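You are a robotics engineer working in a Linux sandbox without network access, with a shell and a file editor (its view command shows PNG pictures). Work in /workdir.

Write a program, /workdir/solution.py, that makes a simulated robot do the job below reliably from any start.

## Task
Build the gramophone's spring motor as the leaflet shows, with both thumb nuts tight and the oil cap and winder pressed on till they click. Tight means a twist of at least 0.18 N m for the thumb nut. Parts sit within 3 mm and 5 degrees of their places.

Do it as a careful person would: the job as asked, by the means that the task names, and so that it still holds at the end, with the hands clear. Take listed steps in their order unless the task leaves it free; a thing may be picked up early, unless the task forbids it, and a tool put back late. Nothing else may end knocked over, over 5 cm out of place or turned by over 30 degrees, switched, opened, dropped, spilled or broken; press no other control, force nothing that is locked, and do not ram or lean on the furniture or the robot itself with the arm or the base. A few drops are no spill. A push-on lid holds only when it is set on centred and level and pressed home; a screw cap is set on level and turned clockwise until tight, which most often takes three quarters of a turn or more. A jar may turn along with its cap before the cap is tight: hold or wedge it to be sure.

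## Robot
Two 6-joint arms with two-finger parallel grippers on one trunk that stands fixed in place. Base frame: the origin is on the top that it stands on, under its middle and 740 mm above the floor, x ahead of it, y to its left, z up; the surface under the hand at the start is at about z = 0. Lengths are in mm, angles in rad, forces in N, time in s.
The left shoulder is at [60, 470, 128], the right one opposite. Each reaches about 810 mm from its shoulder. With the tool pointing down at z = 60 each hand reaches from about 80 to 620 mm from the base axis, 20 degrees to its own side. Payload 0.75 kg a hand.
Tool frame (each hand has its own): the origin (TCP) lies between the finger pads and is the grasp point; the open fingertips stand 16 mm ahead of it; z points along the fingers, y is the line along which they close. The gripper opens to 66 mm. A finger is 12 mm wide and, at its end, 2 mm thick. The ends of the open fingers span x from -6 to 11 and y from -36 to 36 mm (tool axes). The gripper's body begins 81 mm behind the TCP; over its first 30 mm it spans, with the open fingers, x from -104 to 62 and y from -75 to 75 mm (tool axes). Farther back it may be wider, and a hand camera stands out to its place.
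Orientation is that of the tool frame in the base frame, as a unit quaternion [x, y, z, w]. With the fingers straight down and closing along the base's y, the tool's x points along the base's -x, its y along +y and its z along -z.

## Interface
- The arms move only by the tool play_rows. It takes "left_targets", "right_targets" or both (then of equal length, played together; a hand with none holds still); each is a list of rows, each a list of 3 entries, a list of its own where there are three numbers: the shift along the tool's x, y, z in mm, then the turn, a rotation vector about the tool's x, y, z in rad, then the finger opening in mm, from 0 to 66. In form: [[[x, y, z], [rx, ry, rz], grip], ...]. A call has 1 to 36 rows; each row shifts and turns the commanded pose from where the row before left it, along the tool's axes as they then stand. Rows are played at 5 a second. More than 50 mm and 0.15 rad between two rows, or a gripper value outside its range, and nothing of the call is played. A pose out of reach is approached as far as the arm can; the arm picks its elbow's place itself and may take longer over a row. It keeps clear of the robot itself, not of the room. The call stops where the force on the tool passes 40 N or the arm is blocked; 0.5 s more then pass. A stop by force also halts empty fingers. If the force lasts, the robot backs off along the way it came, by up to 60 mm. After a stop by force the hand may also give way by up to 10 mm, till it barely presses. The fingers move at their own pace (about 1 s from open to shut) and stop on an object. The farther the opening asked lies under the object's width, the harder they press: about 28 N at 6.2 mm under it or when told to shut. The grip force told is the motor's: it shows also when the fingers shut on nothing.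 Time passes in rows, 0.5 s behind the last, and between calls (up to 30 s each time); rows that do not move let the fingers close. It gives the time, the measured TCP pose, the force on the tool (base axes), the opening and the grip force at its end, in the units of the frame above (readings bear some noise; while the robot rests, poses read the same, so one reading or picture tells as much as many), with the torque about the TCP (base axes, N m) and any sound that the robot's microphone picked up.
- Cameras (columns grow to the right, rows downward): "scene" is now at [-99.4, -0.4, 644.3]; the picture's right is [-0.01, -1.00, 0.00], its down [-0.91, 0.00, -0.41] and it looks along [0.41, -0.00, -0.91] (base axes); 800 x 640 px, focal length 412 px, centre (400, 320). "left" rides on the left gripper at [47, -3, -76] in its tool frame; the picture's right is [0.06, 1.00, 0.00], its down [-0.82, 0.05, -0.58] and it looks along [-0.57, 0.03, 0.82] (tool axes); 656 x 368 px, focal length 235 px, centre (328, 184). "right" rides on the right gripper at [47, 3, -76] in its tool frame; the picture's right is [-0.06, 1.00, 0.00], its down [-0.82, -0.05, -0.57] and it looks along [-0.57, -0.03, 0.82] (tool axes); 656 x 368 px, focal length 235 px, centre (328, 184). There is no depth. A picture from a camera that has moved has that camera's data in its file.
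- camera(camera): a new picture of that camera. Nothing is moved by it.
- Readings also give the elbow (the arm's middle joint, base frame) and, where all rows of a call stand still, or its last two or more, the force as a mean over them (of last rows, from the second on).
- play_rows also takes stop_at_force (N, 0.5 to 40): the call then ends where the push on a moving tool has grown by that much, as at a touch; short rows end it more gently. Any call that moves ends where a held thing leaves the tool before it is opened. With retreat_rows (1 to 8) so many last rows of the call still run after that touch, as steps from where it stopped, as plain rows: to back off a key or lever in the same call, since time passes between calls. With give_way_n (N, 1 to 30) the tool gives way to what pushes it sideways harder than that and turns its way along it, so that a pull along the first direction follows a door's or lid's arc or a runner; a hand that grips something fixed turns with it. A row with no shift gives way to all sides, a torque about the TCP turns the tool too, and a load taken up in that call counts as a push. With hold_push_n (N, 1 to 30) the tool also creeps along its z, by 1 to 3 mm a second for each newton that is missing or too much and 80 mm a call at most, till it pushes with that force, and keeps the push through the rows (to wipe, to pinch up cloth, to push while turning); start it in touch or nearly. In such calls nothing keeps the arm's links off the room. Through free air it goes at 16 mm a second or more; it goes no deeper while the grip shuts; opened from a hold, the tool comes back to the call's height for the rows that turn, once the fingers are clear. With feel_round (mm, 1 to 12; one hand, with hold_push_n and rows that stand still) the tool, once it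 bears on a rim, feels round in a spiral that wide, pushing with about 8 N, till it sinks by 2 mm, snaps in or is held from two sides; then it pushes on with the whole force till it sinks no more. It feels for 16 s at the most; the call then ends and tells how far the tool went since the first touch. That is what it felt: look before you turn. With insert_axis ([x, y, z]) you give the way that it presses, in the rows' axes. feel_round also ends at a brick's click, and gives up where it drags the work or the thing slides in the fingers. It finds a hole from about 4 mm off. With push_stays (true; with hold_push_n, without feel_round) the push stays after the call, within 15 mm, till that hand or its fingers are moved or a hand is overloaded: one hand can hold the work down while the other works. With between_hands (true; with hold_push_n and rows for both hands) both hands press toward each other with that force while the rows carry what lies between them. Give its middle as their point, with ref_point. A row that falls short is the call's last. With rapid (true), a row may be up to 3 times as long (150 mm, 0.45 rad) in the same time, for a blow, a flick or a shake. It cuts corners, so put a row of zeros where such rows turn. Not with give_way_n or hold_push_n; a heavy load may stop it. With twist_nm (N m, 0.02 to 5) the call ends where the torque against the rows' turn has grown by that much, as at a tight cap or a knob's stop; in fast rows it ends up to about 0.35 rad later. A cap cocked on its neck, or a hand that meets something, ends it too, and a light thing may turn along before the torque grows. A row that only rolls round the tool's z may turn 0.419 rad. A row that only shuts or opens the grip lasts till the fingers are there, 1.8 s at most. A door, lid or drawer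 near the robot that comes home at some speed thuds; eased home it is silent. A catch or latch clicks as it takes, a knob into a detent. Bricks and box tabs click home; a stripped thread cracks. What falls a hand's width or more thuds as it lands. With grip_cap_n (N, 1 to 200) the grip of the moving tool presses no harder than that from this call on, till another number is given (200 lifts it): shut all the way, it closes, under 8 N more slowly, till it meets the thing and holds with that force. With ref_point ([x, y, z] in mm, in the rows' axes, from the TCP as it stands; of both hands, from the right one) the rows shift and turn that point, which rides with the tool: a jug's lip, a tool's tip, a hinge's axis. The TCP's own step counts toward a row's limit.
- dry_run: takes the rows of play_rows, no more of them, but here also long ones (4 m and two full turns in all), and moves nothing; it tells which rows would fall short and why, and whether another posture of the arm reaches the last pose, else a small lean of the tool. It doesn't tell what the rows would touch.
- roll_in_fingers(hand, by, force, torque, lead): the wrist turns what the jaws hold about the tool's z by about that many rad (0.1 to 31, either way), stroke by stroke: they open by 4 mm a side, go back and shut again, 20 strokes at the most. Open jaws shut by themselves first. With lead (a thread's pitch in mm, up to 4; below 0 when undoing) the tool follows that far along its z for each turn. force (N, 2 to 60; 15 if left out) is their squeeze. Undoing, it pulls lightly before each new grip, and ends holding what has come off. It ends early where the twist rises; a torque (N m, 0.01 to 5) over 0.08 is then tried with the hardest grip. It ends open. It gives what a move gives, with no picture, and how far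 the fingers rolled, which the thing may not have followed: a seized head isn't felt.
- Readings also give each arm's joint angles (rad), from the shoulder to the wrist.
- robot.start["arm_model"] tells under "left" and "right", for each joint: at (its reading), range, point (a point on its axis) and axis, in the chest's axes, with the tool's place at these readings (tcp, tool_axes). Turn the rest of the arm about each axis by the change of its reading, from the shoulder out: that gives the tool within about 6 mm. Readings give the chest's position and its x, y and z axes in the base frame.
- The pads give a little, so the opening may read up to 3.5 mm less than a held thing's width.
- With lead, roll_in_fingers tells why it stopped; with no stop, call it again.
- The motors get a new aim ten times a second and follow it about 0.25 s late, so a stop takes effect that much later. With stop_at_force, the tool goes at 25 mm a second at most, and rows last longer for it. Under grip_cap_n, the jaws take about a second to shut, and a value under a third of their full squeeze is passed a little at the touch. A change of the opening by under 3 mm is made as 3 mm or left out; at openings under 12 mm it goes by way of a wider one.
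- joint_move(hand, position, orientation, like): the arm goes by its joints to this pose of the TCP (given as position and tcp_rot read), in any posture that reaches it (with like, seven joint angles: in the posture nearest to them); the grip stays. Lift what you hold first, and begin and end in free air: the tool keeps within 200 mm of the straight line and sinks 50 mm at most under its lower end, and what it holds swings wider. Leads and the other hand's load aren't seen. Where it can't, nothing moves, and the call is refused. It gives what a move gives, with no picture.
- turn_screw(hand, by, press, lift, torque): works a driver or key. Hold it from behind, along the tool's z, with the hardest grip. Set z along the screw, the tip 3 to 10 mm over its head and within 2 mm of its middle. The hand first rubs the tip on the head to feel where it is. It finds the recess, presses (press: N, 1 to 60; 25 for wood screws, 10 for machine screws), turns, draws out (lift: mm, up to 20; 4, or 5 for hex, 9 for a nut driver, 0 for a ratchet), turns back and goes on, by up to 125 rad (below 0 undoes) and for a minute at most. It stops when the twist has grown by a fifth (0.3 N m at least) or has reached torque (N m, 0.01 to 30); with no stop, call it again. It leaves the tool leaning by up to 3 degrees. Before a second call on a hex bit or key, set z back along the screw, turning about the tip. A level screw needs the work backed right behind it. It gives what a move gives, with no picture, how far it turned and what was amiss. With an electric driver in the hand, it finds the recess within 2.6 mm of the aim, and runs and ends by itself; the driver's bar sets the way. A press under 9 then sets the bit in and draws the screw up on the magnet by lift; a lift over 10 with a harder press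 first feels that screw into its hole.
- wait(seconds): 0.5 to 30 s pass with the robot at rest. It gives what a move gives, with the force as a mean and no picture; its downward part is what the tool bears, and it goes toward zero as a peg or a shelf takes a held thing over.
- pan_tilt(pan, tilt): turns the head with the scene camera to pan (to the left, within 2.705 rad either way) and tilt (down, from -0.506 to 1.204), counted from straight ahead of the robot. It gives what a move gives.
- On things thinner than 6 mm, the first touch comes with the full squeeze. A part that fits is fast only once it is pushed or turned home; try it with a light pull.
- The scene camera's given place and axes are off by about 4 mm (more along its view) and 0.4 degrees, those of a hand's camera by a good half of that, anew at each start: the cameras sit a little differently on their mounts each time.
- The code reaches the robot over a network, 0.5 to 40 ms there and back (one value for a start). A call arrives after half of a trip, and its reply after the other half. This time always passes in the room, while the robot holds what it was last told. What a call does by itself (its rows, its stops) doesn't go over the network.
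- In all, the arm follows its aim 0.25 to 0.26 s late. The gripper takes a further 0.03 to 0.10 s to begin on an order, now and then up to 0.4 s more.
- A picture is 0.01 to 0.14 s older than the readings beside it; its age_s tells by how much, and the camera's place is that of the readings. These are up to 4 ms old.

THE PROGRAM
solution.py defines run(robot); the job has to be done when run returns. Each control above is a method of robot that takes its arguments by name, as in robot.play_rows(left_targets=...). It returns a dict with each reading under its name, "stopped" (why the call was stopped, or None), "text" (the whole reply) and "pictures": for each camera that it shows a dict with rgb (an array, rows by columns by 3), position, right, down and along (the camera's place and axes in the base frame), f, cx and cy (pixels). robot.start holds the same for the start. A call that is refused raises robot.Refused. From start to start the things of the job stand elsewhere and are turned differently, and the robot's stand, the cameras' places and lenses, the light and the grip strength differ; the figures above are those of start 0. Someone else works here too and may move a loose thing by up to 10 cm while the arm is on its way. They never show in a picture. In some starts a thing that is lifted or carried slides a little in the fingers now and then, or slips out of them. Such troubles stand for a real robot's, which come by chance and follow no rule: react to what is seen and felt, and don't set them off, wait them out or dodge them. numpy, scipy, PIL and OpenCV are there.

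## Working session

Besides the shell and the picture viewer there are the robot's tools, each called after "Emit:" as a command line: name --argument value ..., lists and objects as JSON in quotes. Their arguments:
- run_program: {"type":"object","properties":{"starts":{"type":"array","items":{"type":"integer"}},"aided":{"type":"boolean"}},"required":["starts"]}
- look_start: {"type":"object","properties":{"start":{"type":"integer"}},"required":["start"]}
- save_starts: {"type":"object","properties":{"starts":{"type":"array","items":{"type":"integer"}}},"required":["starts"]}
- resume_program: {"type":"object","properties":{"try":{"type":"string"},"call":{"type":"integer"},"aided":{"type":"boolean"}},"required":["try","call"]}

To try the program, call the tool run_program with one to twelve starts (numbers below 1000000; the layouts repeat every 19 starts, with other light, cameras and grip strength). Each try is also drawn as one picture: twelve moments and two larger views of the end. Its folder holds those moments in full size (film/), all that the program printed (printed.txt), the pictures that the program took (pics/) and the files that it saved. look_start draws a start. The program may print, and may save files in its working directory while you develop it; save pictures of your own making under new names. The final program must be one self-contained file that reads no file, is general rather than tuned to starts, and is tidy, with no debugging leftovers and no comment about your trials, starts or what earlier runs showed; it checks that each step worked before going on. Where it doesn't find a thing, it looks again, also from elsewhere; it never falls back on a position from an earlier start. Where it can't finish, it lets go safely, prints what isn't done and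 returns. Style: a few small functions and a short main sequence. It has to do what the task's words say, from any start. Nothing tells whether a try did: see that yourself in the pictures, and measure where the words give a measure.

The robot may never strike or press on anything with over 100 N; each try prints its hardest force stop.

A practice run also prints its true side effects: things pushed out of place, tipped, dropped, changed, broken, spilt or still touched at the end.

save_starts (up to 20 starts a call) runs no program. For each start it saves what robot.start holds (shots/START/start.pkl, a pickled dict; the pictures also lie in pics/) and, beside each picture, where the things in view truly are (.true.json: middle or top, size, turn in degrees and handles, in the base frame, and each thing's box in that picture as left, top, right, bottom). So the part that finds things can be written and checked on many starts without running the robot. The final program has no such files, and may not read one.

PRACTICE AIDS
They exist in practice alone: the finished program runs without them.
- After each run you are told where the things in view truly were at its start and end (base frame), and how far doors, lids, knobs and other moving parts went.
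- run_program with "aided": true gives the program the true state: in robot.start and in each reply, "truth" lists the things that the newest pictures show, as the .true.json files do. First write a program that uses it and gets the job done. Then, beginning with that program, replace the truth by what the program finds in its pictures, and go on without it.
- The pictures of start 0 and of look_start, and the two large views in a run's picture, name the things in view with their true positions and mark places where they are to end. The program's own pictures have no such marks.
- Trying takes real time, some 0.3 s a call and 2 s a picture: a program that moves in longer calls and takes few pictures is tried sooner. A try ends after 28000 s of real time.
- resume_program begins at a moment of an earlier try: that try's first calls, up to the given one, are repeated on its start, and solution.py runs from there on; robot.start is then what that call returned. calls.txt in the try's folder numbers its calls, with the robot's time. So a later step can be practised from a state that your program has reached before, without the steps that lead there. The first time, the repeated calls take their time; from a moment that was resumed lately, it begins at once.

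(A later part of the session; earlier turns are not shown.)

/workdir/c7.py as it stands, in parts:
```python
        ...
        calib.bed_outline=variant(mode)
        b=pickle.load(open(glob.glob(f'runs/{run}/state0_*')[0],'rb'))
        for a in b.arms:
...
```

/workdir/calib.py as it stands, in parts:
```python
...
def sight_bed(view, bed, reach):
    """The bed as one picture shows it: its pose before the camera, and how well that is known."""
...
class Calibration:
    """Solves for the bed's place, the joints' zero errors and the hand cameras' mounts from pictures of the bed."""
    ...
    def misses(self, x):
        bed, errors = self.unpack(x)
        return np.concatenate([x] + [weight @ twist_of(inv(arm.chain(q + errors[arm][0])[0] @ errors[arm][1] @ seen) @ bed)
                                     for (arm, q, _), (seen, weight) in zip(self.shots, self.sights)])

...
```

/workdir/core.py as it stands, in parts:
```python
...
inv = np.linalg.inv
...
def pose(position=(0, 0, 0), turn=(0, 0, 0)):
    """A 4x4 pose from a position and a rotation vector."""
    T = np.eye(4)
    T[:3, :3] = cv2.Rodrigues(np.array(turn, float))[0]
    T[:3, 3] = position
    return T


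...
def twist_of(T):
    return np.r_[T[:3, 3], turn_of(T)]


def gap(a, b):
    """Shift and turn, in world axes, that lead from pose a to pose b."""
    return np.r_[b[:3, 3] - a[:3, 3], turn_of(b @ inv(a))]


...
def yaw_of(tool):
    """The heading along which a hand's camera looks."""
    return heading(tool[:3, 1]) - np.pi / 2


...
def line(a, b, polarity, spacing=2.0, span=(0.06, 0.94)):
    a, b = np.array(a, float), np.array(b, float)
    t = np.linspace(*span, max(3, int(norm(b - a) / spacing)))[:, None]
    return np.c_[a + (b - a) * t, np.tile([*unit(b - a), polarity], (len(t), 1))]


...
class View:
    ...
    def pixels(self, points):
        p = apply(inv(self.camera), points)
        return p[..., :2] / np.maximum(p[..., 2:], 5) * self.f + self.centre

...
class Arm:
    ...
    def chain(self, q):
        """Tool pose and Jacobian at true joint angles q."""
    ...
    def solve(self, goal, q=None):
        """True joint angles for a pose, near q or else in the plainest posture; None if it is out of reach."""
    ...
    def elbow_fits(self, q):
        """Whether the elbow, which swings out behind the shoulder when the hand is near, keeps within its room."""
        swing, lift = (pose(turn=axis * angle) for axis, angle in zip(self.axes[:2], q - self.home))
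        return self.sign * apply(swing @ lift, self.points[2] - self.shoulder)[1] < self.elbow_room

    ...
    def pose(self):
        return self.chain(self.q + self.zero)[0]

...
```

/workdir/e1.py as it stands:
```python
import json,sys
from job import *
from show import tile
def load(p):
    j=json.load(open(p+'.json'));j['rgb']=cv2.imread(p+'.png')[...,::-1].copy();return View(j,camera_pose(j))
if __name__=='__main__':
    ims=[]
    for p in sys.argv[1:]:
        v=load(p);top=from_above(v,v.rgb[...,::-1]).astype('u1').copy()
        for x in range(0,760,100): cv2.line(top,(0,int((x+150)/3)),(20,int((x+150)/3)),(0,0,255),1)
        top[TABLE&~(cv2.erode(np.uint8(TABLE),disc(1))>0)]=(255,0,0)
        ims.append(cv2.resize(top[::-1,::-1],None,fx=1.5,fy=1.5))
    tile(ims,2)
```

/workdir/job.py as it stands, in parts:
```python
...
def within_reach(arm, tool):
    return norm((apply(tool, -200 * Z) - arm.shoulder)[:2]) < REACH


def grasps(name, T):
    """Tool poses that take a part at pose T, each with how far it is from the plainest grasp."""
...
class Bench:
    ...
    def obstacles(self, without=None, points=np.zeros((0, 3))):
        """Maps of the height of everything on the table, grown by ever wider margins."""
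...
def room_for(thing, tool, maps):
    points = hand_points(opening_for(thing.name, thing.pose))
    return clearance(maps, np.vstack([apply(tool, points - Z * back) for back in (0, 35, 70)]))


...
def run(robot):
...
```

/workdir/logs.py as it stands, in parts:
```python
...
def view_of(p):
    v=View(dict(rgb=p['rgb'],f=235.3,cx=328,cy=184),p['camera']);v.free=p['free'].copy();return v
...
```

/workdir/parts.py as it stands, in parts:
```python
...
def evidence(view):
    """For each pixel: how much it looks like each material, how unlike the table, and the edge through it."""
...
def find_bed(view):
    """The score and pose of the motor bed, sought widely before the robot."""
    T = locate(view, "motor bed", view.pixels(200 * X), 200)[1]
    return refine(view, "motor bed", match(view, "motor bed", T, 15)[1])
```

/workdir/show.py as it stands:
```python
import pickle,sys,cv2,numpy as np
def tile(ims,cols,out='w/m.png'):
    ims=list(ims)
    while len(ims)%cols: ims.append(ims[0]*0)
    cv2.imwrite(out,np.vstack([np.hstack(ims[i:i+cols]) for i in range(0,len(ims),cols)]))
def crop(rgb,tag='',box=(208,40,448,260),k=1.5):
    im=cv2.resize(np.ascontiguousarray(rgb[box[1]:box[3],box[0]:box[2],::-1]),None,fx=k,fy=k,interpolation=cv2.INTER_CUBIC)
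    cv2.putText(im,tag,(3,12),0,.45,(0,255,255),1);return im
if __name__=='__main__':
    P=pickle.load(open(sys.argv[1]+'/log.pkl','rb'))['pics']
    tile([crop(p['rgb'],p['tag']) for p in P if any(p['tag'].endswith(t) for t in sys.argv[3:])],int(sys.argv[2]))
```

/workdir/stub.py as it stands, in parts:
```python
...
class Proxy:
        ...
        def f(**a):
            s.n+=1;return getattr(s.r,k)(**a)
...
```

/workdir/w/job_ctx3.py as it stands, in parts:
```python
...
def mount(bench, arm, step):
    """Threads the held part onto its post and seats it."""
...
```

View /workdir/w/m.png

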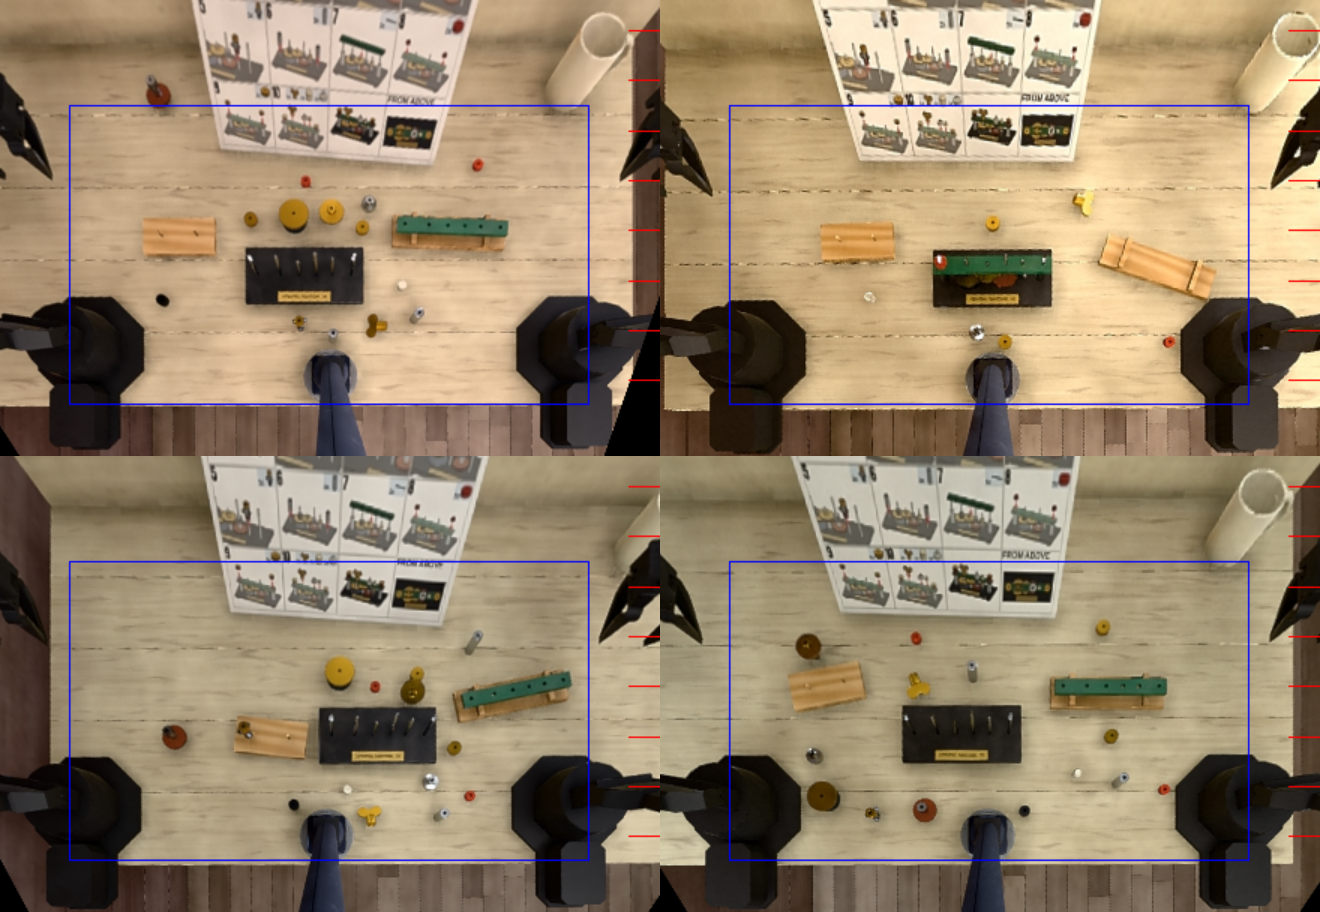

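Emit:
run_program --starts '[102]' --aided true

```text
start 102: the program ran to its end; ended at 736 s after 700 calls; force stops 0; side effects: none; picture: runs/028_start102/film.png
truly, at the start (base frame, mm): fibre wheel middle [60.0, 118.0, 19.0], turned 108.0 degrees; spring barrel middle [370.0, 277.0, 13.0], turned -176.0 degrees; brass wheel middle [331.0, 175.0, 20.0], turned -7.0 degrees; ratchet middle [66.0, 314.0, 8.0], turned -157.0 degrees; governor middle [205.0, 340.0, 20.0], turned -174.0 degrees; motor bridge middle [223.0, -320.0, 27.0], turned -109.0 degrees; pillar middle [364.0, 72.0, 21.0], turned 18.0 degrees; rubber cushion middle [78.0, -344.0, 5.0], turned -135.0 degrees; pillar middle [301.0, -73.0, 21.0], turned -52.0 degrees; rubber cushion middle [462.0, -280.0, 5.0], turned 29.0 degrees; turntable hub middle [98.0, 31.0, 9.0], turned -166.0 degrees; thumb nut middle [-7.0, -263.0, 7.0], turned -160.0 degrees; thumb nut middle [78.0, -24.0, 7.0], turned -172.0 degrees; oil cap middle [167.0, 239.0, 9.0], turned -164.0 degrees; winder middle [351.0, -177.0, 9.0], turned -10.0 degrees; wheel board middle [276.0, 263.0, 13.0], turned -88.0 degrees
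truly, at the end (base frame, mm): fibre wheel middle [200.0, -23.0, 37.0], turned 93.0 degrees; spring barrel middle [200.0, 46.0, 31.0], turned 123.0 degrees; brass wheel middle [200.0, 9.0, 38.0], turned -52.0 degrees; governor middle [198.0, -55.0, 38.0], turned 132.0 degrees; motor bridge middle [201.0, -1.0, 65.0], turned -90.0 degrees; pillar middle [200.0, 90.0, 39.0], turned -23.0 degrees; rubber cushion middle [78.0, -344.0, 5.0], turned -135.0 degrees; pillar middle [200.0, -90.0, 39.0], turned -22.0 degrees; rubber cushion middle [200.0, 90.0, 74.0], turned 24.0 degrees; turntable hub middle [98.0, 31.0, 9.0], turned -166.0 degrees; thumb nut middle [311.0, 0.0, 7.0], turned 156.0 degrees; thumb nut middle [78.0, -24.0, 7.0], turned -172.0 degrees; oil cap middle [167.0, 239.0, 9.0], turned -164.0 degrees; winder middle [351.0, -177.0, 9.0], turned -10.0 degrees; bridge rest middle [223.0, -320.0, 11.0], turned -109.0 degrees; wheel board middle [276.0, 263.0, 13.0], turned -88.0 degrees
SETBACK ratchet the ratchet isn't where it was seen
SETBACK rubber cushion it can't be seen or got at
SETBACK rubber cushion it can't be seen or got at
SETBACK rubber cushion it can't be seen or got at
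SETBACK rubber cushion it can't be seen or got at
SETBACK rubber cushion it can't be seen or got at
SETBACK rubber cushion it can't be seen or got at
SETBACK rubber cushion it can't be seen or got at
SETBACK rubber cushion it can't be seen or got at
SETBACK rubber cushion it can't be seen or got at
SETBACK rubber cushion it can't be seen or got at
SETBACK rubber cushion it can't be seen or got at
SETBACK rubber cushion it can't be seen or got at
SETBACK rubber cushion it can't be seen or got at
SETBACK rubber cushion it can't be seen or got at
SETBACK rubber cushion it can't be seen or got at
SETBACK rubber cushion it can't be seen or got at
SETBACK rubber cushion it can't be seen or got at
SETBACK rubber cushion it can't be seen or got at
SETBACK rubber cushion it can't be seen or got at
         ~~~~~~~~~^^^^^^^^
  File "/workdir/job.py", line 824, in carry_out
    raise Setback(f"{step.name} on post {step.post + 1}: {trouble or 'it never got into the right hand'}")
core.Setback: rubber cushion on post 6: it can't be seen or got at
```

```bash
cd /workdir; ls runs/028_start102/*.pkl; grep -n "=====\|NO ROOM\|^calib\|^scene" runs/028_start102/log.txt | sed -n 1,18p | cut -c1-150; cat > e2.py <<'E'
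import pickle,glob,types
from job import *
np.set_printoptions(precision=1, suppress=True, linewidth=200)
b=pickle.load(open(glob.glob('runs/028_start102/state9_*')[0],'rb'))
print([a.elbow_room for a in b.arms],[f.mean(0) for f in b.feet],[a.shoulder for a in b.arms])
t=[t for t in b.loose if t.name=='rubber cushion'][0];print(t.pose[:3,3],t.score)
maps=b.obstacles(t);arm=b.arms[1]
for tool,cost in grasps(t.name,t.pose):
    room=room_for(t,tool,maps)
    q=arm.solve(tool@pose(-Z*70));q2=arm.solve(tool)
    if room or (q is not None and q2 is not None): print(round(np.degrees(yaw_of(tool))),round(cost,1),room,None if q is None else (q,arm.elbow_fits(q)),q2 is not None,[within_reach(a,tool) for a in b.arms])
E
python3 e2.py
```

```text
runs/028_start102/log.pkl
runs/028_start102/state0_119.pkl
runs/028_start102/state1_148.pkl
runs/028_start102/state2_181.pkl
runs/028_start102/state3_245.pkl
runs/028_start102/state4_277.pkl
runs/028_start102/state5_317.pkl
runs/028_start102/state6_361.pkl
runs/028_start102/state7_400.pkl
runs/028_start102/state8_435.pkl
runs/028_start102/state9_503.pkl
17:calib [np.int64(7), np.int64(7)] 0.84 [204.   -0.3   0.    0.    0.   -0.6]
18:scene [ 9.   6.1 -4.2  0.   0.  -0.9]
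19:===== fibre wheel 3 119
41:===== spring barrel 1 148
63:===== ratchet 1 181
94:===== brass wheel 2 245
115:===== governor 4 277
139:===== pillar 0 317
161:===== pillar 5 361
183:===== motor bridge 3 400
203:===== rubber cushion 0 435
240:===== rubber cushion 5 503
242:NO ROOM rubber cushion [  77.1 -346.9   -0. ] 0.89
256:NO ROOM rubber cushion [  77.1 -346.9   -0. ] 0.9
259:NO ROOM rubber cushion [  77.6 -347.    -0. ] 0.89
262:NO ROOM rubber cushion [  77.1 -346.9   -0. ] 0.89
265:NO ROOM rubber cushion [  77.1 -346.9   -0. ] 0.89
268:NO ROOM rubber cushion [  77.6 -347.    -0. ] 0.9
[np.float64(121.80000000000001), np.float64(140.2)] [array([ 9. ,  6.1, 25. ]), array([-21. ,   6.1, 140. ]), array([ 69. , 476.3,  11. ]), array([ 69. , 476.3,  60. ]), array([  69. , -463.7,   11. ]), array([  69. , -463.7,   60. ])] [array([ 60. , 470.2, 128. ]), array([  60. , -469.8,  128. ])]
[  77.1 -346.9   -0. ] 0.8962627649307251
0 0 0 (array([ 1.4, -0.7,  2.7,  0. ,  1.2,  1.4]), np.False_) True [np.False_, np.True_]
0 2.5 0 (array([ 2. , -0.7,  2.7, -0.2,  1.3,  2. ]), np.True_) True [np.False_, np.True_]
0 2.5 0 (array([ 0.9, -0.6,  2.6,  0.2,  1.3,  0.9]), np.True_) True [np.False_, np.True_]
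0 3.0 0 (array([ 2.3, -0.5,  2.6, -0.4,  1.3,  2.5]), np.True_) True [np.False_, np.True_]
0 3.0 0 (array([ 0.7, -0.3,  2.5,  0.3,  1.3,  0.5]), np.True_) True [np.False_, np.True_]
15 0 0 (array([ 1.4, -0.7,  2.7,  0. ,  1.2,  1.1]), np.False_) True [np.False_, np.True_]
15 2.5 0 (array([ 2. , -0.8,  2.7, -0.3,  1.3,  1.8]), np.False_) True [np.False_, np.True_]
15 2.5 0 (array([ 1. , -0.5,  2.6,  0.2,  1.3,  0.7]), np.True_) True [np.False_, np.True_]
15 3.0 0 (array([ 2.5, -0.6,  2.7, -0.4,  1.4,  2.4]), np.True_) True [np.False_, np.True_]
15 3.0 0 (array([ 0.8, -0.3,  2.5,  0.3,  1.4,  0.4]), np.True_) True [np.False_, np.True_]
30 0 0 (array([ 1.4, -0.7,  2.7,  0. ,  1.2,  0.9]), np.False_) True [np.False_, np.True_]
30 2.5 0 (array([ 2. , -0.9,  2.7, -0.3,  1.3,  1.5]), np.False_) True [np.False_, np.True_]
30 2.5 0 (array([ 1.1, -0.5,  2.5,  0.1,  1.3,  0.5]), np.True_) True [np.False_, np.True_]
30 3.0 0 (array([ 2.6, -0.7,  2.8, -0.4,  1.4,  2.2]), np.True_) True [np.False_, np.True_]
30 3.0 0 (array([ 1. , -0.2,  2.4,  0.2,  1.4,  0.3]), np.True_) True [np.False_, np.True_]
45 0 0 (array([ 1.4, -0.7,  2.7,  0. ,  1.2,  0.6]), np.False_) True [np.False_, np.True_]
45 2.5 0 (array([ 1.9, -1. ,  2.8, -0.2,  1.2,  1.2]), np.False_) True [np.False_, np.True_]
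45 2.5 0 (array([ 1.2, -0.4,  2.5,  0.1,  1.3,  0.4]), np.True_) True [np.False_, np.True_]
45 3.0 0 (array([ 2.8, -0.9,  2.8, -0.5,  1.4,  2.1]), np.True_) True [np.False_, np.True_]
45 3.0 0 (array([ 1.1, -0.2,  2.4,  0.1,  1.4,  0.2]), np.True_) True [np.False_, np.True_]
60 0 0 (array([ 1.4, -0.7,  2.6,  0. ,  1.2,  0.4]), np.False_) True [np.False_, np.True_]
60 2.5 0 (array([ 1.8, -1. ,  2.8, -0.2,  1.2,  0.8]), np.False_) True [np.False_, np.True_]
60 2.5 0 (array([ 1.3, -0.4,  2.5,  0.1,  1.3,  0.2]), np.True_) True [np.False_, np.True_]
60 3.0 0 (array([ 1.2, -0.1,  2.4,  0.1,  1.4,  0.1]), np.True_) True [np.False_, np.True_]
75 0 0 (array([ 1.4, -0.7,  2.6,  0. ,  1.2,  0.1]), np.False_) True [np.False_, np.True_]
75 2.5 0 (array([ 1.6, -1.1,  2.8, -0.1,  1.2,  0.3]), np.False_) True [np.False_, np.True_]
75 2.5 0 (array([ 1.4, -0.4,  2.5,  0. ,  1.3,  0.1]), np.True_) True [np.False_, np.True_]
75 3.0 0 (array([ 1.4, -0.1,  2.3,  0. ,  1.4,  0. ]), np.True_) True [np.False_, np.True_]
90 0 0 (array([ 1.4, -0.7,  2.6, -0. ,  1.2, -0.1]), np.False_) True [np.False_, np.True_]
90 2.5 0 (array([ 1.3, -1.1,  2.8,  0.1,  1.2, -0.3]), np.False_) True [np.False_, np.True_]
90 2.5 0 (array([ 1.5, -0.4,  2.5, -0. ,  1.3, -0.1]), np.True_) True [np.False_, np.True_]
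90 3.0 0 (array([ 1.5, -0.1,  2.3, -0. ,  1.4, -0.1]), np.True_) True [np.False_, np.True_]
-255 0 0 (array([ 1.4, -0.7,  2.6, -0. ,  1.2, -0.4]), np.False_) True [np.False_, np.True_]
-255 2.5 0 (array([ 1. , -1. ,  2.8,  0.2,  1.2, -0.8]), np.False_) True [np.False_, np.True_]
-255 2.5 0 (array([ 1.6, -0.4,  2.5, -0.1,  1.3, -0.2]), np.True_) True [np.False_, np.True_]
-255 3.0 0 (array([ 1.6, -0.1,  2.4, -0.1,  1.4, -0.2]), np.True_) True [np.False_, np.True_]
-240 0 0 (array([ 1.4, -0.7,  2.7, -0. ,  1.2, -0.6]), np.False_) True [np.False_, np.True_]
-240 2.5 0 (array([ 0.9, -0.9,  2.8,  0.2,  1.2, -1.2]), np.False_) True [np.False_, np.True_]
-240 2.5 0 (array([ 1.7, -0.4,  2.5, -0.1,  1.3, -0.4]), np.True_) True [np.False_, np.True_]
-240 3.0 0 (array([ 0.1, -0.9,  2.8,  0.5,  1.4, -2.1]), np.True_) True [np.False_, np.True_]
-240 3.0 0 (array([ 1.8, -0.2,  2.4, -0.2,  1.4, -0.3]), np.True_) True [np.False_, np.True_]
-225 0 0 (array([ 1.5, -0.7,  2.7, -0. ,  1.2, -0.9]), np.False_) True [np.False_, np.True_]
-225 2.5 0 (array([ 0.9, -0.9,  2.7,  0.3,  1.3, -1.6]), np.False_) True [np.False_, np.True_]
-225 2.5 0 (array([ 1.8, -0.5,  2.5, -0.1,  1.3, -0.5]), np.True_) True [np.False_, np.True_]
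-225 3.0 0 (array([ 0.3, -0.7,  2.8,  0.4,  1.4, -2.2]), np.True_) True [np.False_, np.True_]
-225 3.0 0 (array([ 1.9, -0.2,  2.4, -0.2,  1.4, -0.3]), np.True_) True [np.False_, np.True_]
-210 0 0 (array([ 1.5, -0.7,  2.7, -0. ,  1.2, -1.2]), np.False_) True [np.False_, np.True_]
-210 2.5 0 (array([ 0.9, -0.8,  2.7,  0.3,  1.3, -1.8]), np.True_) True [np.False_, np.True_]
-210 2.5 0 (array([ 1.9, -0.5,  2.6, -0.2,  1.3, -0.7]), np.True_) True [np.False_, np.True_]
-210 3.0 0 (array([ 0.4, -0.6,  2.7,  0.4,  1.3, -2.4]), np.True_) True [np.False_, np.True_]
-210 3.0 0 (array([ 2.1, -0.3,  2.5, -0.3,  1.4, -0.4]), np.True_) True [np.False_, np.True_]
-195 0 0 (array([ 1.5, -0.7,  2.7, -0. ,  1.2, -1.4]), np.False_) True [np.False_, np.True_]
-195 2.5 0 (array([ 0.9, -0.7,  2.7,  0.2,  1.3, -2. ]), np.True_) True [np.False_, np.True_]
-195 2.5 0 (array([ 1.9, -0.6,  2.6, -0.2,  1.3, -0.9]), np.True_) True [np.False_, np.True_]
-195 3.0 0 (array([ 0.6, -0.5,  2.6,  0.4,  1.3, -2.5]), np.True_) True [np.False_, np.True_]
-195 3.0 0 (array([ 2.2, -0.3,  2.6, -0.3,  1.3, -0.5]), np.True_) True [np.False_, np.True_]
-180 0 0 (array([ 1.5, -0.7,  2.7, -0. ,  1.2, -1.7]), np.False_) True [np.False_, np.True_]
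-180 2.5 0 (array([ 1. , -0.6,  2.6,  0.2,  1.3, -2.2]), np.True_) True [np.False_, np.True_]
-180 2.5 0 (array([ 2. , -0.7,  2.7, -0.2,  1.3, -1.1]), np.True_) True [np.False_, np.True_]
-180 3.0 0 (array([ 0.7, -0.4,  2.6,  0.3,  1.4, -2.6]), np.True_) True [np.False_, np.True_]
-180 3.0 0 (array([ 2.3, -0.4,  2.6, -0.4,  1.3, -0.6]), np.True_) True [np.False_, np.True_]
-165 0 0 (array([ 1.5, -0.7,  2.7, -0. ,  1.2, -1.9]), np.False_) True [np.False_, np.True_]
-165 2.5 0 (array([ 1. , -0.5,  2.6,  0.2,  1.3, -2.4]), np.True_) True [np.False_, np.True_]
-165 2.5 0 (array([ 2. , -0.8,  2.7, -0.3,  1.3, -1.3]), np.False_) True [np.False_, np.True_]
-165 3.0 0 (array([ 0.8, -0.3,  2.5,  0.3,  1.4, -2.7]), np.True_) True [np.False_, np.True_]
-165 3.0 0 (array([ 2.5, -0.6,  2.7, -0.4,  1.3, -0.7]), np.True_) True [np.False_, np.True_]
-150 0 0 (array([ 1.5, -0.7,  2.7, -0. ,  1.2, -2.2]), np.False_) True [np.False_, np.True_]
-150 2.5 0 (array([ 1.1, -0.5,  2.6,  0.1,  1.3, -2.6]), np.True_) True [np.False_, np.True_]
-150 2.5 0 (array([ 2.1, -0.9,  2.7, -0.3,  1.3, -1.5]), np.False_) True [np.False_, np.True_]
-150 3.0 0 (array([ 1. , -0.2,  2.4,  0.2,  1.4, -2.8]), np.True_) True [np.False_, np.True_]
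-150 3.0 0 (array([ 2.7, -0.7,  2.8, -0.4,  1.4, -0.9]), np.True_) True [np.False_, np.True_]
-135 0 0 (array([ 1.4, -0.8,  2.7, -0. ,  1.2, -2.5]), np.False_) True [np.False_, np.True_]
-135 2.5 0 (array([ 1.2, -0.5,  2.5,  0.1,  1.3, -2.8]), np.True_) True [np.False_, np.True_]
-135 2.5 0 (array([ 2. , -1. ,  2.8, -0.2,  1.3, -1.8]), np.False_) True [np.False_, np.True_]
-135 3.0 0 (array([ 1.1, -0.2,  2.4,  0.1,  1.4, -2.9]), np.True_) True [np.False_, np.True_]
-135 3.0 0 (array([ 2.8, -0.9,  2.8, -0.4,  1.4, -1. ]), np.True_) True [np.False_, np.True_]
-120 0 0 (array([ 1.4, -0.8,  2.7, -0. ,  1.2, -2.7]), np.False_) True [np.False_, np.True_]
-120 2.5 0 (array([ 1.3, -0.4,  2.5,  0.1,  1.3, -2.9]), np.True_) True [np.False_, np.True_]
-120 2.5 0 (array([ 1.9, -1.1,  2.8, -0.2,  1.2, -2.3]), np.False_) True [np.False_, np.True_]
-120 3.0 0 (array([ 1.2, -0.2,  2.4,  0.1,  1.4, -3. ]), np.True_) True [np.False_, np.True_]
-105 2.5 0 (array([ 1.6, -1.1,  2.8, -0.1,  1.2, -2.8]), np.False_) True [np.False_, np.True_]
-90 0 0 (array([ 1.4, -0.8,  2.7,  0. ,  1.2,  3. ]), np.False_) True [np.False_, np.True_]
-90 2.5 0 (array([ 1.2, -1.1,  2.8,  0.1,  1.2,  2.8]), np.False_) True [np.False_, np.True_]
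-75 0 0 (array([ 1.4, -0.8,  2.7,  0. ,  1.2,  2.7]), np.False_) True [np.False_, np.True_]
-75 2.5 0 (array([ 1.6, -0.4,  2.5, -0.1,  1.3,  2.9]), np.True_) True [np.False_, np.True_]
-75 2.5 0 (array([ 1. , -1.1,  2.8,  0.2,  1.2,  2.2]), np.False_) True [np.False_, np.True_]
-75 3.0 0 (array([ 1.6, -0.2,  2.4, -0.1,  1.4,  3. ]), np.True_) True [np.False_, np.True_]
-60 0 0 (array([ 1.4, -0.8,  2.7,  0. ,  1.2,  2.5]), np.False_) True [np.False_, np.True_]
-60 2.5 0 (array([ 1.7, -0.5,  2.5, -0.1,  1.3,  2.7]), np.True_) True [np.False_, np.True_]
-60 2.5 0 (array([ 0.8, -1. ,  2.8,  0.3,  1.3,  1.8]), np.False_) True [np.False_, np.True_]
-60 3.0 0 (array([ 1.8, -0.2,  2.4, -0.2,  1.4,  2.9]), np.True_) True [np.False_, np.True_]
-60 3.0 0 (array([ 0. , -0.9,  2.8,  0.4,  1.4,  1. ]), np.True_) True [np.False_, np.True_]
-45 0 0 (array([ 1.4, -0.7,  2.7,  0. ,  1.2,  2.2]), np.False_) True [np.False_, np.True_]
-45 2.5 0 (array([ 1.7, -0.5,  2.6, -0.1,  1.3,  2.6]), np.True_) True [np.False_, np.True_]
-45 2.5 0 (array([ 0.8, -0.9,  2.7,  0.3,  1.3,  1.5]), np.True_) True [np.False_, np.True_]
-45 3.0 0 (array([ 1.9, -0.2,  2.4, -0.2,  1.4,  2.8]), np.True_) True [np.False_, np.True_]
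-45 3.0 0 (array([ 0.2, -0.7,  2.8,  0.4,  1.4,  0.8]), np.True_) True [np.False_, np.True_]
-30 0 0 (array([ 1.4, -0.7,  2.7,  0. ,  1.2,  1.9]), np.False_) True [np.False_, np.True_]
-30 2.5 0 (array([ 1.8, -0.6,  2.6, -0.2,  1.3,  2.4]), np.True_) True [np.False_, np.True_]
-30 2.5 0 (array([ 0.8, -0.7,  2.7,  0.3,  1.3,  1.3]), np.True_) True [np.False_, np.True_]
-30 3.0 0 (array([ 2. , -0.3,  2.5, -0.3,  1.4,  2.7]), np.True_) True [np.False_, np.True_]
-30 3.0 0 (array([ 0.4, -0.5,  2.7,  0.4,  1.3,  0.7]), np.True_) True [np.False_, np.True_]
-15 0 0 (array([ 1.4, -0.7,  2.7,  0. ,  1.2,  1.7]), np.False_) True [np.False_, np.True_]
-15 2.5 0 (array([ 1.9, -0.6,  2.6, -0.2,  1.3,  2.2]), np.True_) True [np.False_, np.True_]
-15 2.5 0 (array([ 0.9, -0.7,  2.7,  0.2,  1.3,  1. ]), np.True_) True [np.False_, np.True_]
-15 3.0 0 (array([ 2.2, -0.4,  2.6, -0.3,  1.4,  2.6]), np.True_) True [np.False_, np.True_]
-15 3.0 0 (array([ 0.5, -0.4,  2.6,  0.4,  1.3,  0.6]), np.True_) True [np.False_, np.True_]
```

```bash
cd /workdir; grep -h -A1 "^calib" runs/02[35]_*/log.txt | grep -v "^--" | sed 's/np.int64//g; s/  */ /g' | paste - - | cut -c1-110; cat data.py | head -40; cat logs.py
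```

```text
calib [(7), (7)] 0.54 [200.7 1.9 0. 0. 0. 0.8]	scene [-1.4 7.3 1.2 0. 0. 1.2]
calib [(7), (7)] 0.51 [196.2 51.5 0. 0. 0. 0.1]	scene [-7.2 3.1 1.3 0. 0. -0. ]
calib [(7), (7)] 1.01 [204.1 -0.2 0. 0. 0. -0.6]	scene [-0.8 -0.4 1.8 -0. 0. -0.1]
calib [(7), (7)] 0.67 [212. 1. 0. 0. 0. 0.4]	scene [14.9 -0.8 -0.3 -0. -0. 0.1]
calib [(7), (7)] 0.56 [198. 0.3 0. 0. 0. -0.2]	scene [-1.9 6.2 1.7 0. -0. -0.5]
calib [(7), (7)] 0.87 [193.9 3.7 -0. 0. 0. -0.1]	scene [-8.1 6.3 3.8 -0. -0. 0.1]
calib [(7), (7)] 0.58 [200.4 51.7 0. 0. 0. 0.2]	scene [ 1.9 2.5 1.2 -0. -0. 0.4]
calib [(7), (7)] 0.77 [201.9 1. 0. 0. 0. 0.7]	scene [-2.5 11.6 5.5 0. -0. 0.3]
calib [(7), (7)] 0.9 [193.8 1. 0. 0. 0. -0.1]	scene [-8.9 4.1 2. 0. -0. -0.2]
calib [(7), (7)] 0.69 [199.2 -0.5 -0. 0. 0. 0.4]	scene [-3.6 8.1 -6.8 0. 0.1 0.7]
calib [(7), (7)] 0.72 [206.6 2. 0. 0. 0. 0.1]	scene [ 3.9 5.6 1.4 -0. -0. 0.1]
calib [(7), (7)] 1.54 [202.1 1.1 0. 0. 0. 0.1]	scene [-2.9 2.4 2.9 0. 0. 0.1]
calib [(7), (7)] 1.0 [200.1 0.8 0. 0. 0. -0. ]	scene [-3.1 2.7 1.1 0. -0. 0.2]
calib [(7), (7)] 0.66 [212.1 0.9 0. 0. 0. 0.4]	scene [15.1 -0.9 -0.3 -0. -0. 0.2]
calib [(7), (7)] 0.72 [205. 1.4 0. 0. 0. 0.9]	scene [ 7.8 -1.8 4.3 -0. -0. 1.4]
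calib [(7), (7)] 0.51 [199.9 -99.2 0. 0. 0. 0.2]	scene [ 0.1 -6.3 1.1 -0. -0. 0.1]
calib [(7), (7)] 0.85 [207.1 3. 0. 0. 0. 0. ]	scene [ 4.4 6.6 1.4 -0. -0. 0. ]
calib [(7), (7)] 1.21 [202.4 0.7 0. 0. 0. 0.1]	scene [-2.6 2.1 2.8 0. 0. 0.1]
calib [(7), (7)] 1.01 [201. -2.8 0. 0. 0. -0.7]	scene [ 4.1 -1.4 -1.1 0. -0. -0.4]
calib [(7), (7)] 0.67 [205.3 2.8 -0. 0. 0. 0.8]	scene [ 9.8 4.1 4.1 -0. -0. 1. ]
calib [(7), (7)] 0.53 [201.9 96.3 0. 0. 0. -0.4]	scene [ 1.4 -1.5 3.3 0. -0. -0.4]
calib [(7), (7)] 0.92 [199.2 -2.5 0. 0. 0. 0. ]	scene [-4.5 -4.4 -2.1 -0. 0. 0. ]
calib [(7), (7)] 0.48 [200. 2.1 0. 0. 0. 0.8]	scene [-1.1 2.3 2.2 -0. -0. 1. ]
calib [(7), (7)] 1.02 [193. 1.4 0. 0. 0. -0. ]	scene [-2.8 -2.2 3.3 -0. -0. 0.1]
from a18 import *
def truth(s): return [t for t in json.load(open(f'shots/{s}/pics/000_scene.true.json'))['things'] if t['name'] in SHAPES and t['name'] not in('motor bed','leaflet')]
def scene_views(r=range(38)):
    for s in r:
        p=pickle.load(open(f'shots/{s}/start.pkl','rb'))['pictures']['scene'];yield s,View(p,camera_pose(p)),truth(s)
def hand_views():
    for s,S in zip((0,1,10),pickle.load(open('w/bedviews.pkl','rb'))):
        for o in S:
            v=View(dict(rgb=o['rgb'],f=235.3,cx=328,cy=184),pose([200,0,0])@inv(o['pred']));v.free=o['free'];yield s,v,truth(s)
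    for p in pickle.load(open('runs/011_start0/log.pkl','rb'))['pics']:
        v=View(dict(rgb=p['rgb'],f=235.3,cx=328,cy=184),p['camera']);v.free=p['free'];yield 0,v,[p['truth']]
import sys,re,glob,pickle
from job import *
np.set_printoptions(precision=2,suppress=True,linewidth=200)
num=lambda s:[float(x) for x in re.findall(r'-?\d+\.?\d*(?:e-?\d+)?',s)]
def view_of(p):
    v=View(dict(rgb=p['rgb'],f=235.3,cx=328,cy=184),p['camera']);v.free=p['free'].copy();return v
def walk(*pats):
    "yields run, line, picture before it, name reached for, step index, frame offset, bed, lines, index"
    for run in sorted(sum((glob.glob(f'runs/{p}*') for p in pats),[])):
        L=[re.sub(' +',' ',l) for l in open(run+'/log.txt').read().split('\n')]
        P=pickle.load(open(run+'/log.pkl','rb'))['pics'];p=name=bed=None;k=-1;off=0
        for i,l in enumerate(L):
            if l.startswith(' #'): p=P[int(l[2:])];p['i']=int(l[2:])
            if l.startswith('====='): k+=1
            if l.startswith('calib'): v=num(l.split('[')[2]);off=np.array([v[0]-200,v[1]-round(v[1]/50)*50,0]);bed=pose([v[0],v[1],0],Z*v[5]/57)
            if l.startswith('reach'): name=re.match(r'reach (.*?) (left|right)',l)[1]
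            yield run[5:],l,p,name,k,off,bed,L,i
```

```bash
cd /workdir; cat > e3.py <<'E'
from e1 import *
ims=[]
for p in ('runs/027_start107/pics/1012_scene','runs/027_start101/pics/014_scene'):
    v=load(p)
    for s in (1,-1):
        c=v.pixels(np.array([60,s*430.,0])).astype(int);r=95
        x0,y0=max(c[0]-r,0),c[1]-r
        ims.append(cv2.resize(np.uint8(255*(v.rgb[y0:y0+2*r,x0:x0+2*r,::-1]/255)**.6),(380,380),interpolation=cv2.INTER_CUBIC))
    print(v.f,v.camera[:3,3])
tile(ims,4)
E
python3 e3.py
```

```text
379.6 [-96.1   7.6 647.7]
337.5 [-89.6  -1.5 653.8]
```

View /workdir/w/m.png

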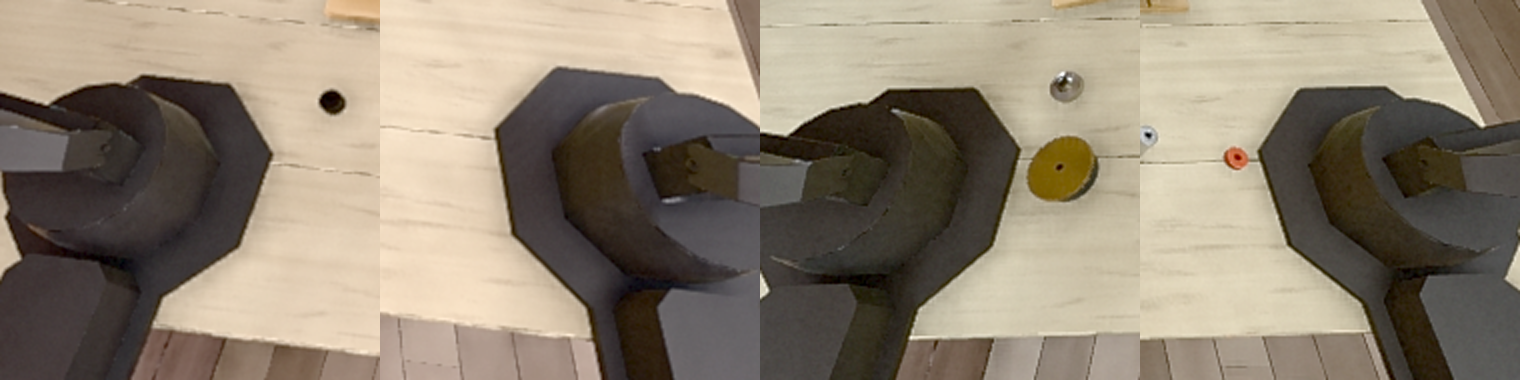

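```bash
cd /workdir; cat > e4.py <<'E'
from e1 import *
import glob,pickle
np.set_printoptions(precision=1, suppress=True, linewidth=200)
def outline(a,top):
    out=[]
    for s in (1,-1):
        ang=np.radians([22.5,-22.5,-67.5,-112.5,-157.5])
        P=np.c_[60+a/np.cos(np.pi/8)*np.cos(ang),s*(470+a/np.cos(np.pi/8)*np.sin(ang)),0*ang]
        for i,z in enumerate((top,0,0,0)): out.append(line(P[i]+Z*z,P[i+1]+Z*z,-s,3.0))
    return np.vstack(out)
V=[]
for d in sorted(glob.glob('runs/027_*')):
    p=sorted(glob.glob(d+'/pics/*scene.png'),key=lambda p:int(p.split('/')[-1].split('_')[0]))[1][:-4]
    v=load(p);v.maps=evidence(v);V.append((d,v,find_bed(v)[1]))
for a,top in ((100,6),(102,6),(98,6)):
  R=[]
  for d,v,bed in V:
    o=outline(a,top)
    T,info,found=fit(v,np.eye(4),lambda eye:o,[6,6,6,.006,.006,.008],(8,6,4,3,2,2))
    seen,_,f2=fit(v,bed,bed_outline,[5,5,2,.002,.002,.01])
    b=inv(T)@seen;e=twist_of(b)*[1,1,1,57,57,57];e[0]-=200;e[1]-=round(e[1]/50)*50
    e0=twist_of(seen)*[1,1,1,57,57,57];e0[0]-=200;e0[1]-=round(e0[1]/50)*50
    R.append(np.r_[e,found,e0])
    if a==100: print(d[-3:],round(found,2),twist_of(T)*[1,1,1,57,57,57],e,e0)
  print(a,top,np.mean(R,0),np.std(R,0))
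E
python3 e4.py
```

```text
100 0.97 [-0.7 -5.   0.6 -0.  -0.9 -0. ] [-1.3  1.1 -3.1  0.   0.9  0. ] [-2.  -4.   0.7 -0.   0.  -0. ]
101 0.97 [-4.5  1.8  6.6  0.  -0.9  0.1] [-0.2  0.9 -4.5 -0.   0.8 -0. ] [-4.7  3.2  5.1  0.  -0.   0.1]
102 0.97 [-4.9 -7.9  6.8 -0.1 -0.8  0.3] [-0.2  0.6 -5.4  0.1  0.8  0. ] [-5.  -6.4  4.2 -0.  -0.   0.3]
103 0.97 [ 0.8  4.6  0.7  0.1 -0.8 -0. ] [-0.6 -0.5 -4.5 -0.1  0.8 -0.1] [ 0.2  4.  -1.   0.   0.  -0.1]
104 0.97 [-1.6  1.3 -3.6  0.  -0.8  0.2] [-1.9 -0.  -0.5 -0.   0.8 -0.1] [-3.6  2.  -1.5 -0.   0.   0.1]
105 0.97 [-0.8  2.2  6.4  0.  -0.9  0.1] [ 0.1  0.2 -5.2 -0.   0.9 -0.1] [-0.6  2.8  4.4  0.  -0.   0. ]
106 0.97 [-2.5  5.7  0.4  0.2 -0.7 -0.2] [-1.3 -0.8 -2.6 -0.2  0.8 -0.2] [-3.9  4.2  0.4  0.   0.  -0.3]
107 0.97 [ 1.9 -1.7  2.7 -0.1 -1.   0.1] [-0.6 -0.1 -4.8  0.1  1.  -0. ] [ 1.3 -1.6  1.2 -0.   0.   0. ]
108 0.97 [-3.8  5.2 -1.2  0.1 -0.8  0.2] [-0.9 -0.8 -3.9 -0.1  0.8 -0. ] [-4.3  5.1 -2.4  0.   0.   0.2]
109 0.97 [ 4.2  1.   3.9 -0.  -1.   0.5] [-0.6  0.6 -3.9  0.   1.  -0. ] [ 3.6  3.5  3.5  0.  -0.   0.5]
110 0.97 [ 3.4 -4.5  0.3 -0.1 -0.8  0. ] [-1.   0.5 -3.6  0.1  0.8  0. ] [ 2.4 -3.9 -0.7  0.   0.   0. ]
111 0.84 [12.8 -4.6 -3.3  0.3 -0.6 -0.1] [-1.8  1.4  1.8 -0.3  0.6 -0. ] [10.9 -3.7  0.7 -0.  -0.  -0.2]
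100 6 [-0.9  0.3 -3.4 -0.   0.8 -0.   1.  -0.5  0.4  1.2  0.   0.   0. ] [0.6 0.7 2.  0.1 0.1 0.  0.  4.4 3.9 2.4 0.  0.  0.2]
102 6 [ 1.2  0.  -5.5  0.   0.2 -0.   1.  -0.5  0.4  1.2  0.   0.   0. ] [0.7 0.4 1.5 0.2 0.2 0.1 0.  4.4 3.9 2.4 0.  0.  0.2]
98 6 [-2.1  0.3  1.8 -0.   0.3 -0.   0.7 -0.5  0.4  1.2  0.   0.   0. ] [0.6 1.2 2.3 0.2 0.1 0.1 0.1 4.4 3.9 2.4 0.  0.  0.2]
```

```bash
cd /workdir; sed -i 's/for a,top in ((100,6),(102,6),(98,6)):/for a,top in ((100,12),(101,6),(101,10),(100.5,10),(101,14)):/; s/\[6,6,6,.006,.006,.008\]/[6,6,6,.002,.002,.008]/; s/if a==100: print/if 0: print/; s/e,found,e0\]/e,found*10]/' e4.py; python3 e4.py
cat > e5.py <<'E'
from logs import *
import calib,copy
from multiprocessing import Pool
cv2.setNumThreads(1)
def job(run):
    b=pickle.load(open(glob.glob(run+'/state0_*')[0],'rb'));P=pickle.load(open(run+'/log.pkl','rb'))['pics']
    arms={a.side:a for a in b.arms};true=pose([200,round(b.bed[1,3]/50)*50,0]);mounts=[a.mount for a in b.arms];out=run[-3:]+f' {twist_of(b.bed)[[0,1,5]]-[200,true[1,3],0]}'
    sights=[sight_bed(view_of(p),b.bed,0) for p in P[:14]]
    # later views over the bed, as a test
    test=[]
    for p in P[14:]:
        if abs(p['tool'][0,3]-200)<25 and abs(p['tool'][1,3]-true[1,3])<110 and not p['held']:
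            test.append((arms[p['side']],p['q'],sight_bed(view_of(p),b.bed,0)))
    for sp in ((4,4,.01),(1,1,.002),(.3,.3,.001)):
        Calibration.SPREAD[:3]=sp
        for a,m in zip(b.arms,mounts): a.mount=m
        c=Calibration(b.arms,true);c.shots=[(arms[p['side']],p['q'],None) for p in P[:14]];c.sights=sights;c.solve(6)
        E=[twist_of(inv(a.chain(q+a.zero)[0]@a.mount@s)@c.bed)[:3] for a,q,(s,w) in test if w.any()]
        out+=f" | {np.std(c.misses(c.x)):.2f} {np.round(gap(true,c.bed)[[0,1,5]]*[1,1,57],1)} t{np.sqrt(np.mean(np.square(E),0)).round(1) if E else ''}"
    return out
for o in Pool(2).map(job,sorted(glob.glob('runs/025_*'))): print(re.sub(' +',' ',o))
E
python3 e5.py
```

```text
100 12 [-0.1  0.1 -1.   0.   0.  -0.   9.7] [0.7 0.7 1.7 0.  0.  0.  0. ]
101 6 [ 0.3  0.2 -3.4 -0.   0.1 -0.   9.5] [0.6 0.8 1.9 0.  0.  0.  0.4]
101 10 [ 0.8  0.1 -2.9  0.   0.  -0.   9.6] [0.7 0.7 1.8 0.  0.  0.  0. ]
100.5 10 [ 0.2  0.1 -2.1  0.   0.1 -0.   9.6] [0.7 0.7 1.8 0.  0.  0.  0. ]
101 14 [ 1.3  0.1 -2.5  0.  -0.1 -0.   9.6] [0.7 0.7 1.8 0.  0.  0.  0. ]
t43 [ 0.14 0.82 -0. ] | 0.72 [-0.1 0.8 0. ] t[0.2 1.1 0.7] | 0.72 [-0. 0.5 -0. ] t[0.2 1.1 0.6] | 0.73 [-0. 0.1 -0. ] t[0.3 1.1 0.6]
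t46 [12.12 0.95 0.01] | 0.46 [11.4 1.6 0.5] t[0.4 9.6 2. ] | 1.22 [11.8 0.6 0.1] t[0.7 9.8 1.9] | 1.43 [0.2 0.2 0. ] t[1. 9.5 2.1]
t47 [4.98 1.4 0.02] | 2.24 [7.6 2. 0.6] t[0.3 0.4 0.7] | 2.40 [3.3 1.1 0.2] t[0.3 0.5 0.7] | 2.53 [0.2 0.2 0. ] t[0.4 0.5 0.7]
t51 [-0.1 0.77 0. ] | 0.47 [-0.1 0.8 0.2] t[0.5 0.4 0.4] | 0.49 [-0.1 0.4 0.1] t[0.4 0.4 0.5] | 0.51 [-0. 0.1 0. ] t[0.4 0.4 0.5]
t55 [7.14 2.95 0. ] | 2.94 [6.7 3. 0.1] t[0.3 0.5 1.5] | 3.03 [6.4 2.5 0. ] t[0.3 0.5 1.5] | 3.16 [0.3 0.4 0. ] t[0.9 0.4 1.6]
t56 [2.41 0.73 0. ] | 1.11 [2. 0.8 0.1] t[0.4 0.4 3.8] | 1.14 [1.1 0.3 0. ] t[0.3 0.4 3.8] | 1.17 [0.2 0. 0. ] t[0.3 0.4 3.8]
t57 [ 0.95 -2.76 -0.01] | 0.81 [ 0.6 -2.7 -0.7] t[0.4 0.4 1.9] | 0.96 [ 0.4 -1.6 -0.6] t[0.4 0.4 2. ] | 1.03 [ 0. -0.2 -0.2] t[0.3 0.4 2.1]
t58 [5.27 2.75 0.01] | 2.76 [8.3 2.7 0.5] t[10.3 5.4 1.5] | 2.90 [4.1 1.4 0.2] t[6.9 4.3 1.5] | 3.02 [0.2 0.2 0. ] t[3.8 3.3 1.6]
t59 [ 1.86 -3.72 -0.01] | 0.46 [ 2.2 -3.7 -0.4] t[0.3 0.5 0.2] | 0.60 [ 1.2 -2.9 -0.2] t[0.4 0.5 0.3] | 0.78 [ 0.1 -1.4 -0. ] t[0.4 0.4 0.5]
t60 [-0.75 -2.47 0. ] | 0.59 [-1.7 -2.4 -0. ] t[0.3 0.4 1.9] | 0.63 [-0.9 -2. 0. ] t[0.3 0.4 1.9] | 0.72 [-0.1 -0.8 0. ] t[0.4 0.4 1.9]
t61 [0.05 2.08 0.01] | 2.24 [-0. 1.7 0.8] t[0.3 0.5 0.5] | 2.34 [0. 1.2 0.7] t[0.3 0.5 0.5] | 2.41 [0. 0.1 0.2] t[0.3 0.6 0.5]
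t72 [-7.01 1.39 -0. ] | 1.29 [-7.2 1.8 0. ] t[0.3 0.4 1.3] | 1.36 [-3.4 1.2 -0. ] t[0.6 0.4 1.2] | 1.50 [-0.1 0.2 -0. ] t[0.8 0.5 1.1]
```

```bash
cd /workdir; cat > e6.py <<'E'
from e1 import *
import glob
np.set_printoptions(precision=1, suppress=True, linewidth=200)
d=sys.argv[1];bed=None
for p in sorted(glob.glob(d+'/pics/*scene.png'),key=lambda p:int(p.split('/')[-1].split('_')[0]))[1:]:
    v=load(p[:-4])
    if bed is None: bed=find_bed(v)[1]
    bed,_,f=fit(v,bed,bed_outline,[10,10,.01,1e-4,1e-4,.1])
    print(p.split('/')[-1][:-10],twist_of(bed)[[0,1,5]]*[1,1,57],round(f,2),end='; ')
E
python3 e6.py runs/027_start106; grep -c . runs/027_start106/calls.txt; grep -v "s play_rows$\|s dry_run$\|s joint_move$\|s camera$\|s wait$" runs/027_start106/calls.txt | head
```

```text
014 [196.3   4.2  -0.3] 1.0; 137 [196.3   4.2  -0.3] 1.0; 190 [196.3   4.2  -0.3] 1.0; 244 [196.3   4.2  -0.3] 1.0; 287 [196.3   4.2  -0.3] 1.0; 337 [196.3   4.2  -0.3] 1.0; 381 [196.3   4.2  -0.3] 1.0; 410 [196.4   4.2  -0.3] 1.0; 445 [196.3   4.2  -0.3] 1.0; 482 [196.4   4.2  -0.3] 1.0; 527 [196.3   4.2  -0.3] 1.0; 558 [196.4   4.2  -0.3] 1.0; 603 [196.4   4.2  -0.3] 1.0; 634 [196.4   4.2  -0.3] 1.0; 669 [196.3   4.2  -0.3] 1.0; 700 [196.4   4.2  -0.3] 1.0; 880 [196.4   4.4  -0.4] 0.98; 1299 [191.8  -0.4  -3.5] 0.97; 1341 [191.8  -0.5  -3.5] 0.97; 1406 [191.8  -0.5  -3.6] 0.95; 1443 [191.9  -0.5  -3.6] 0.95; 1434
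```

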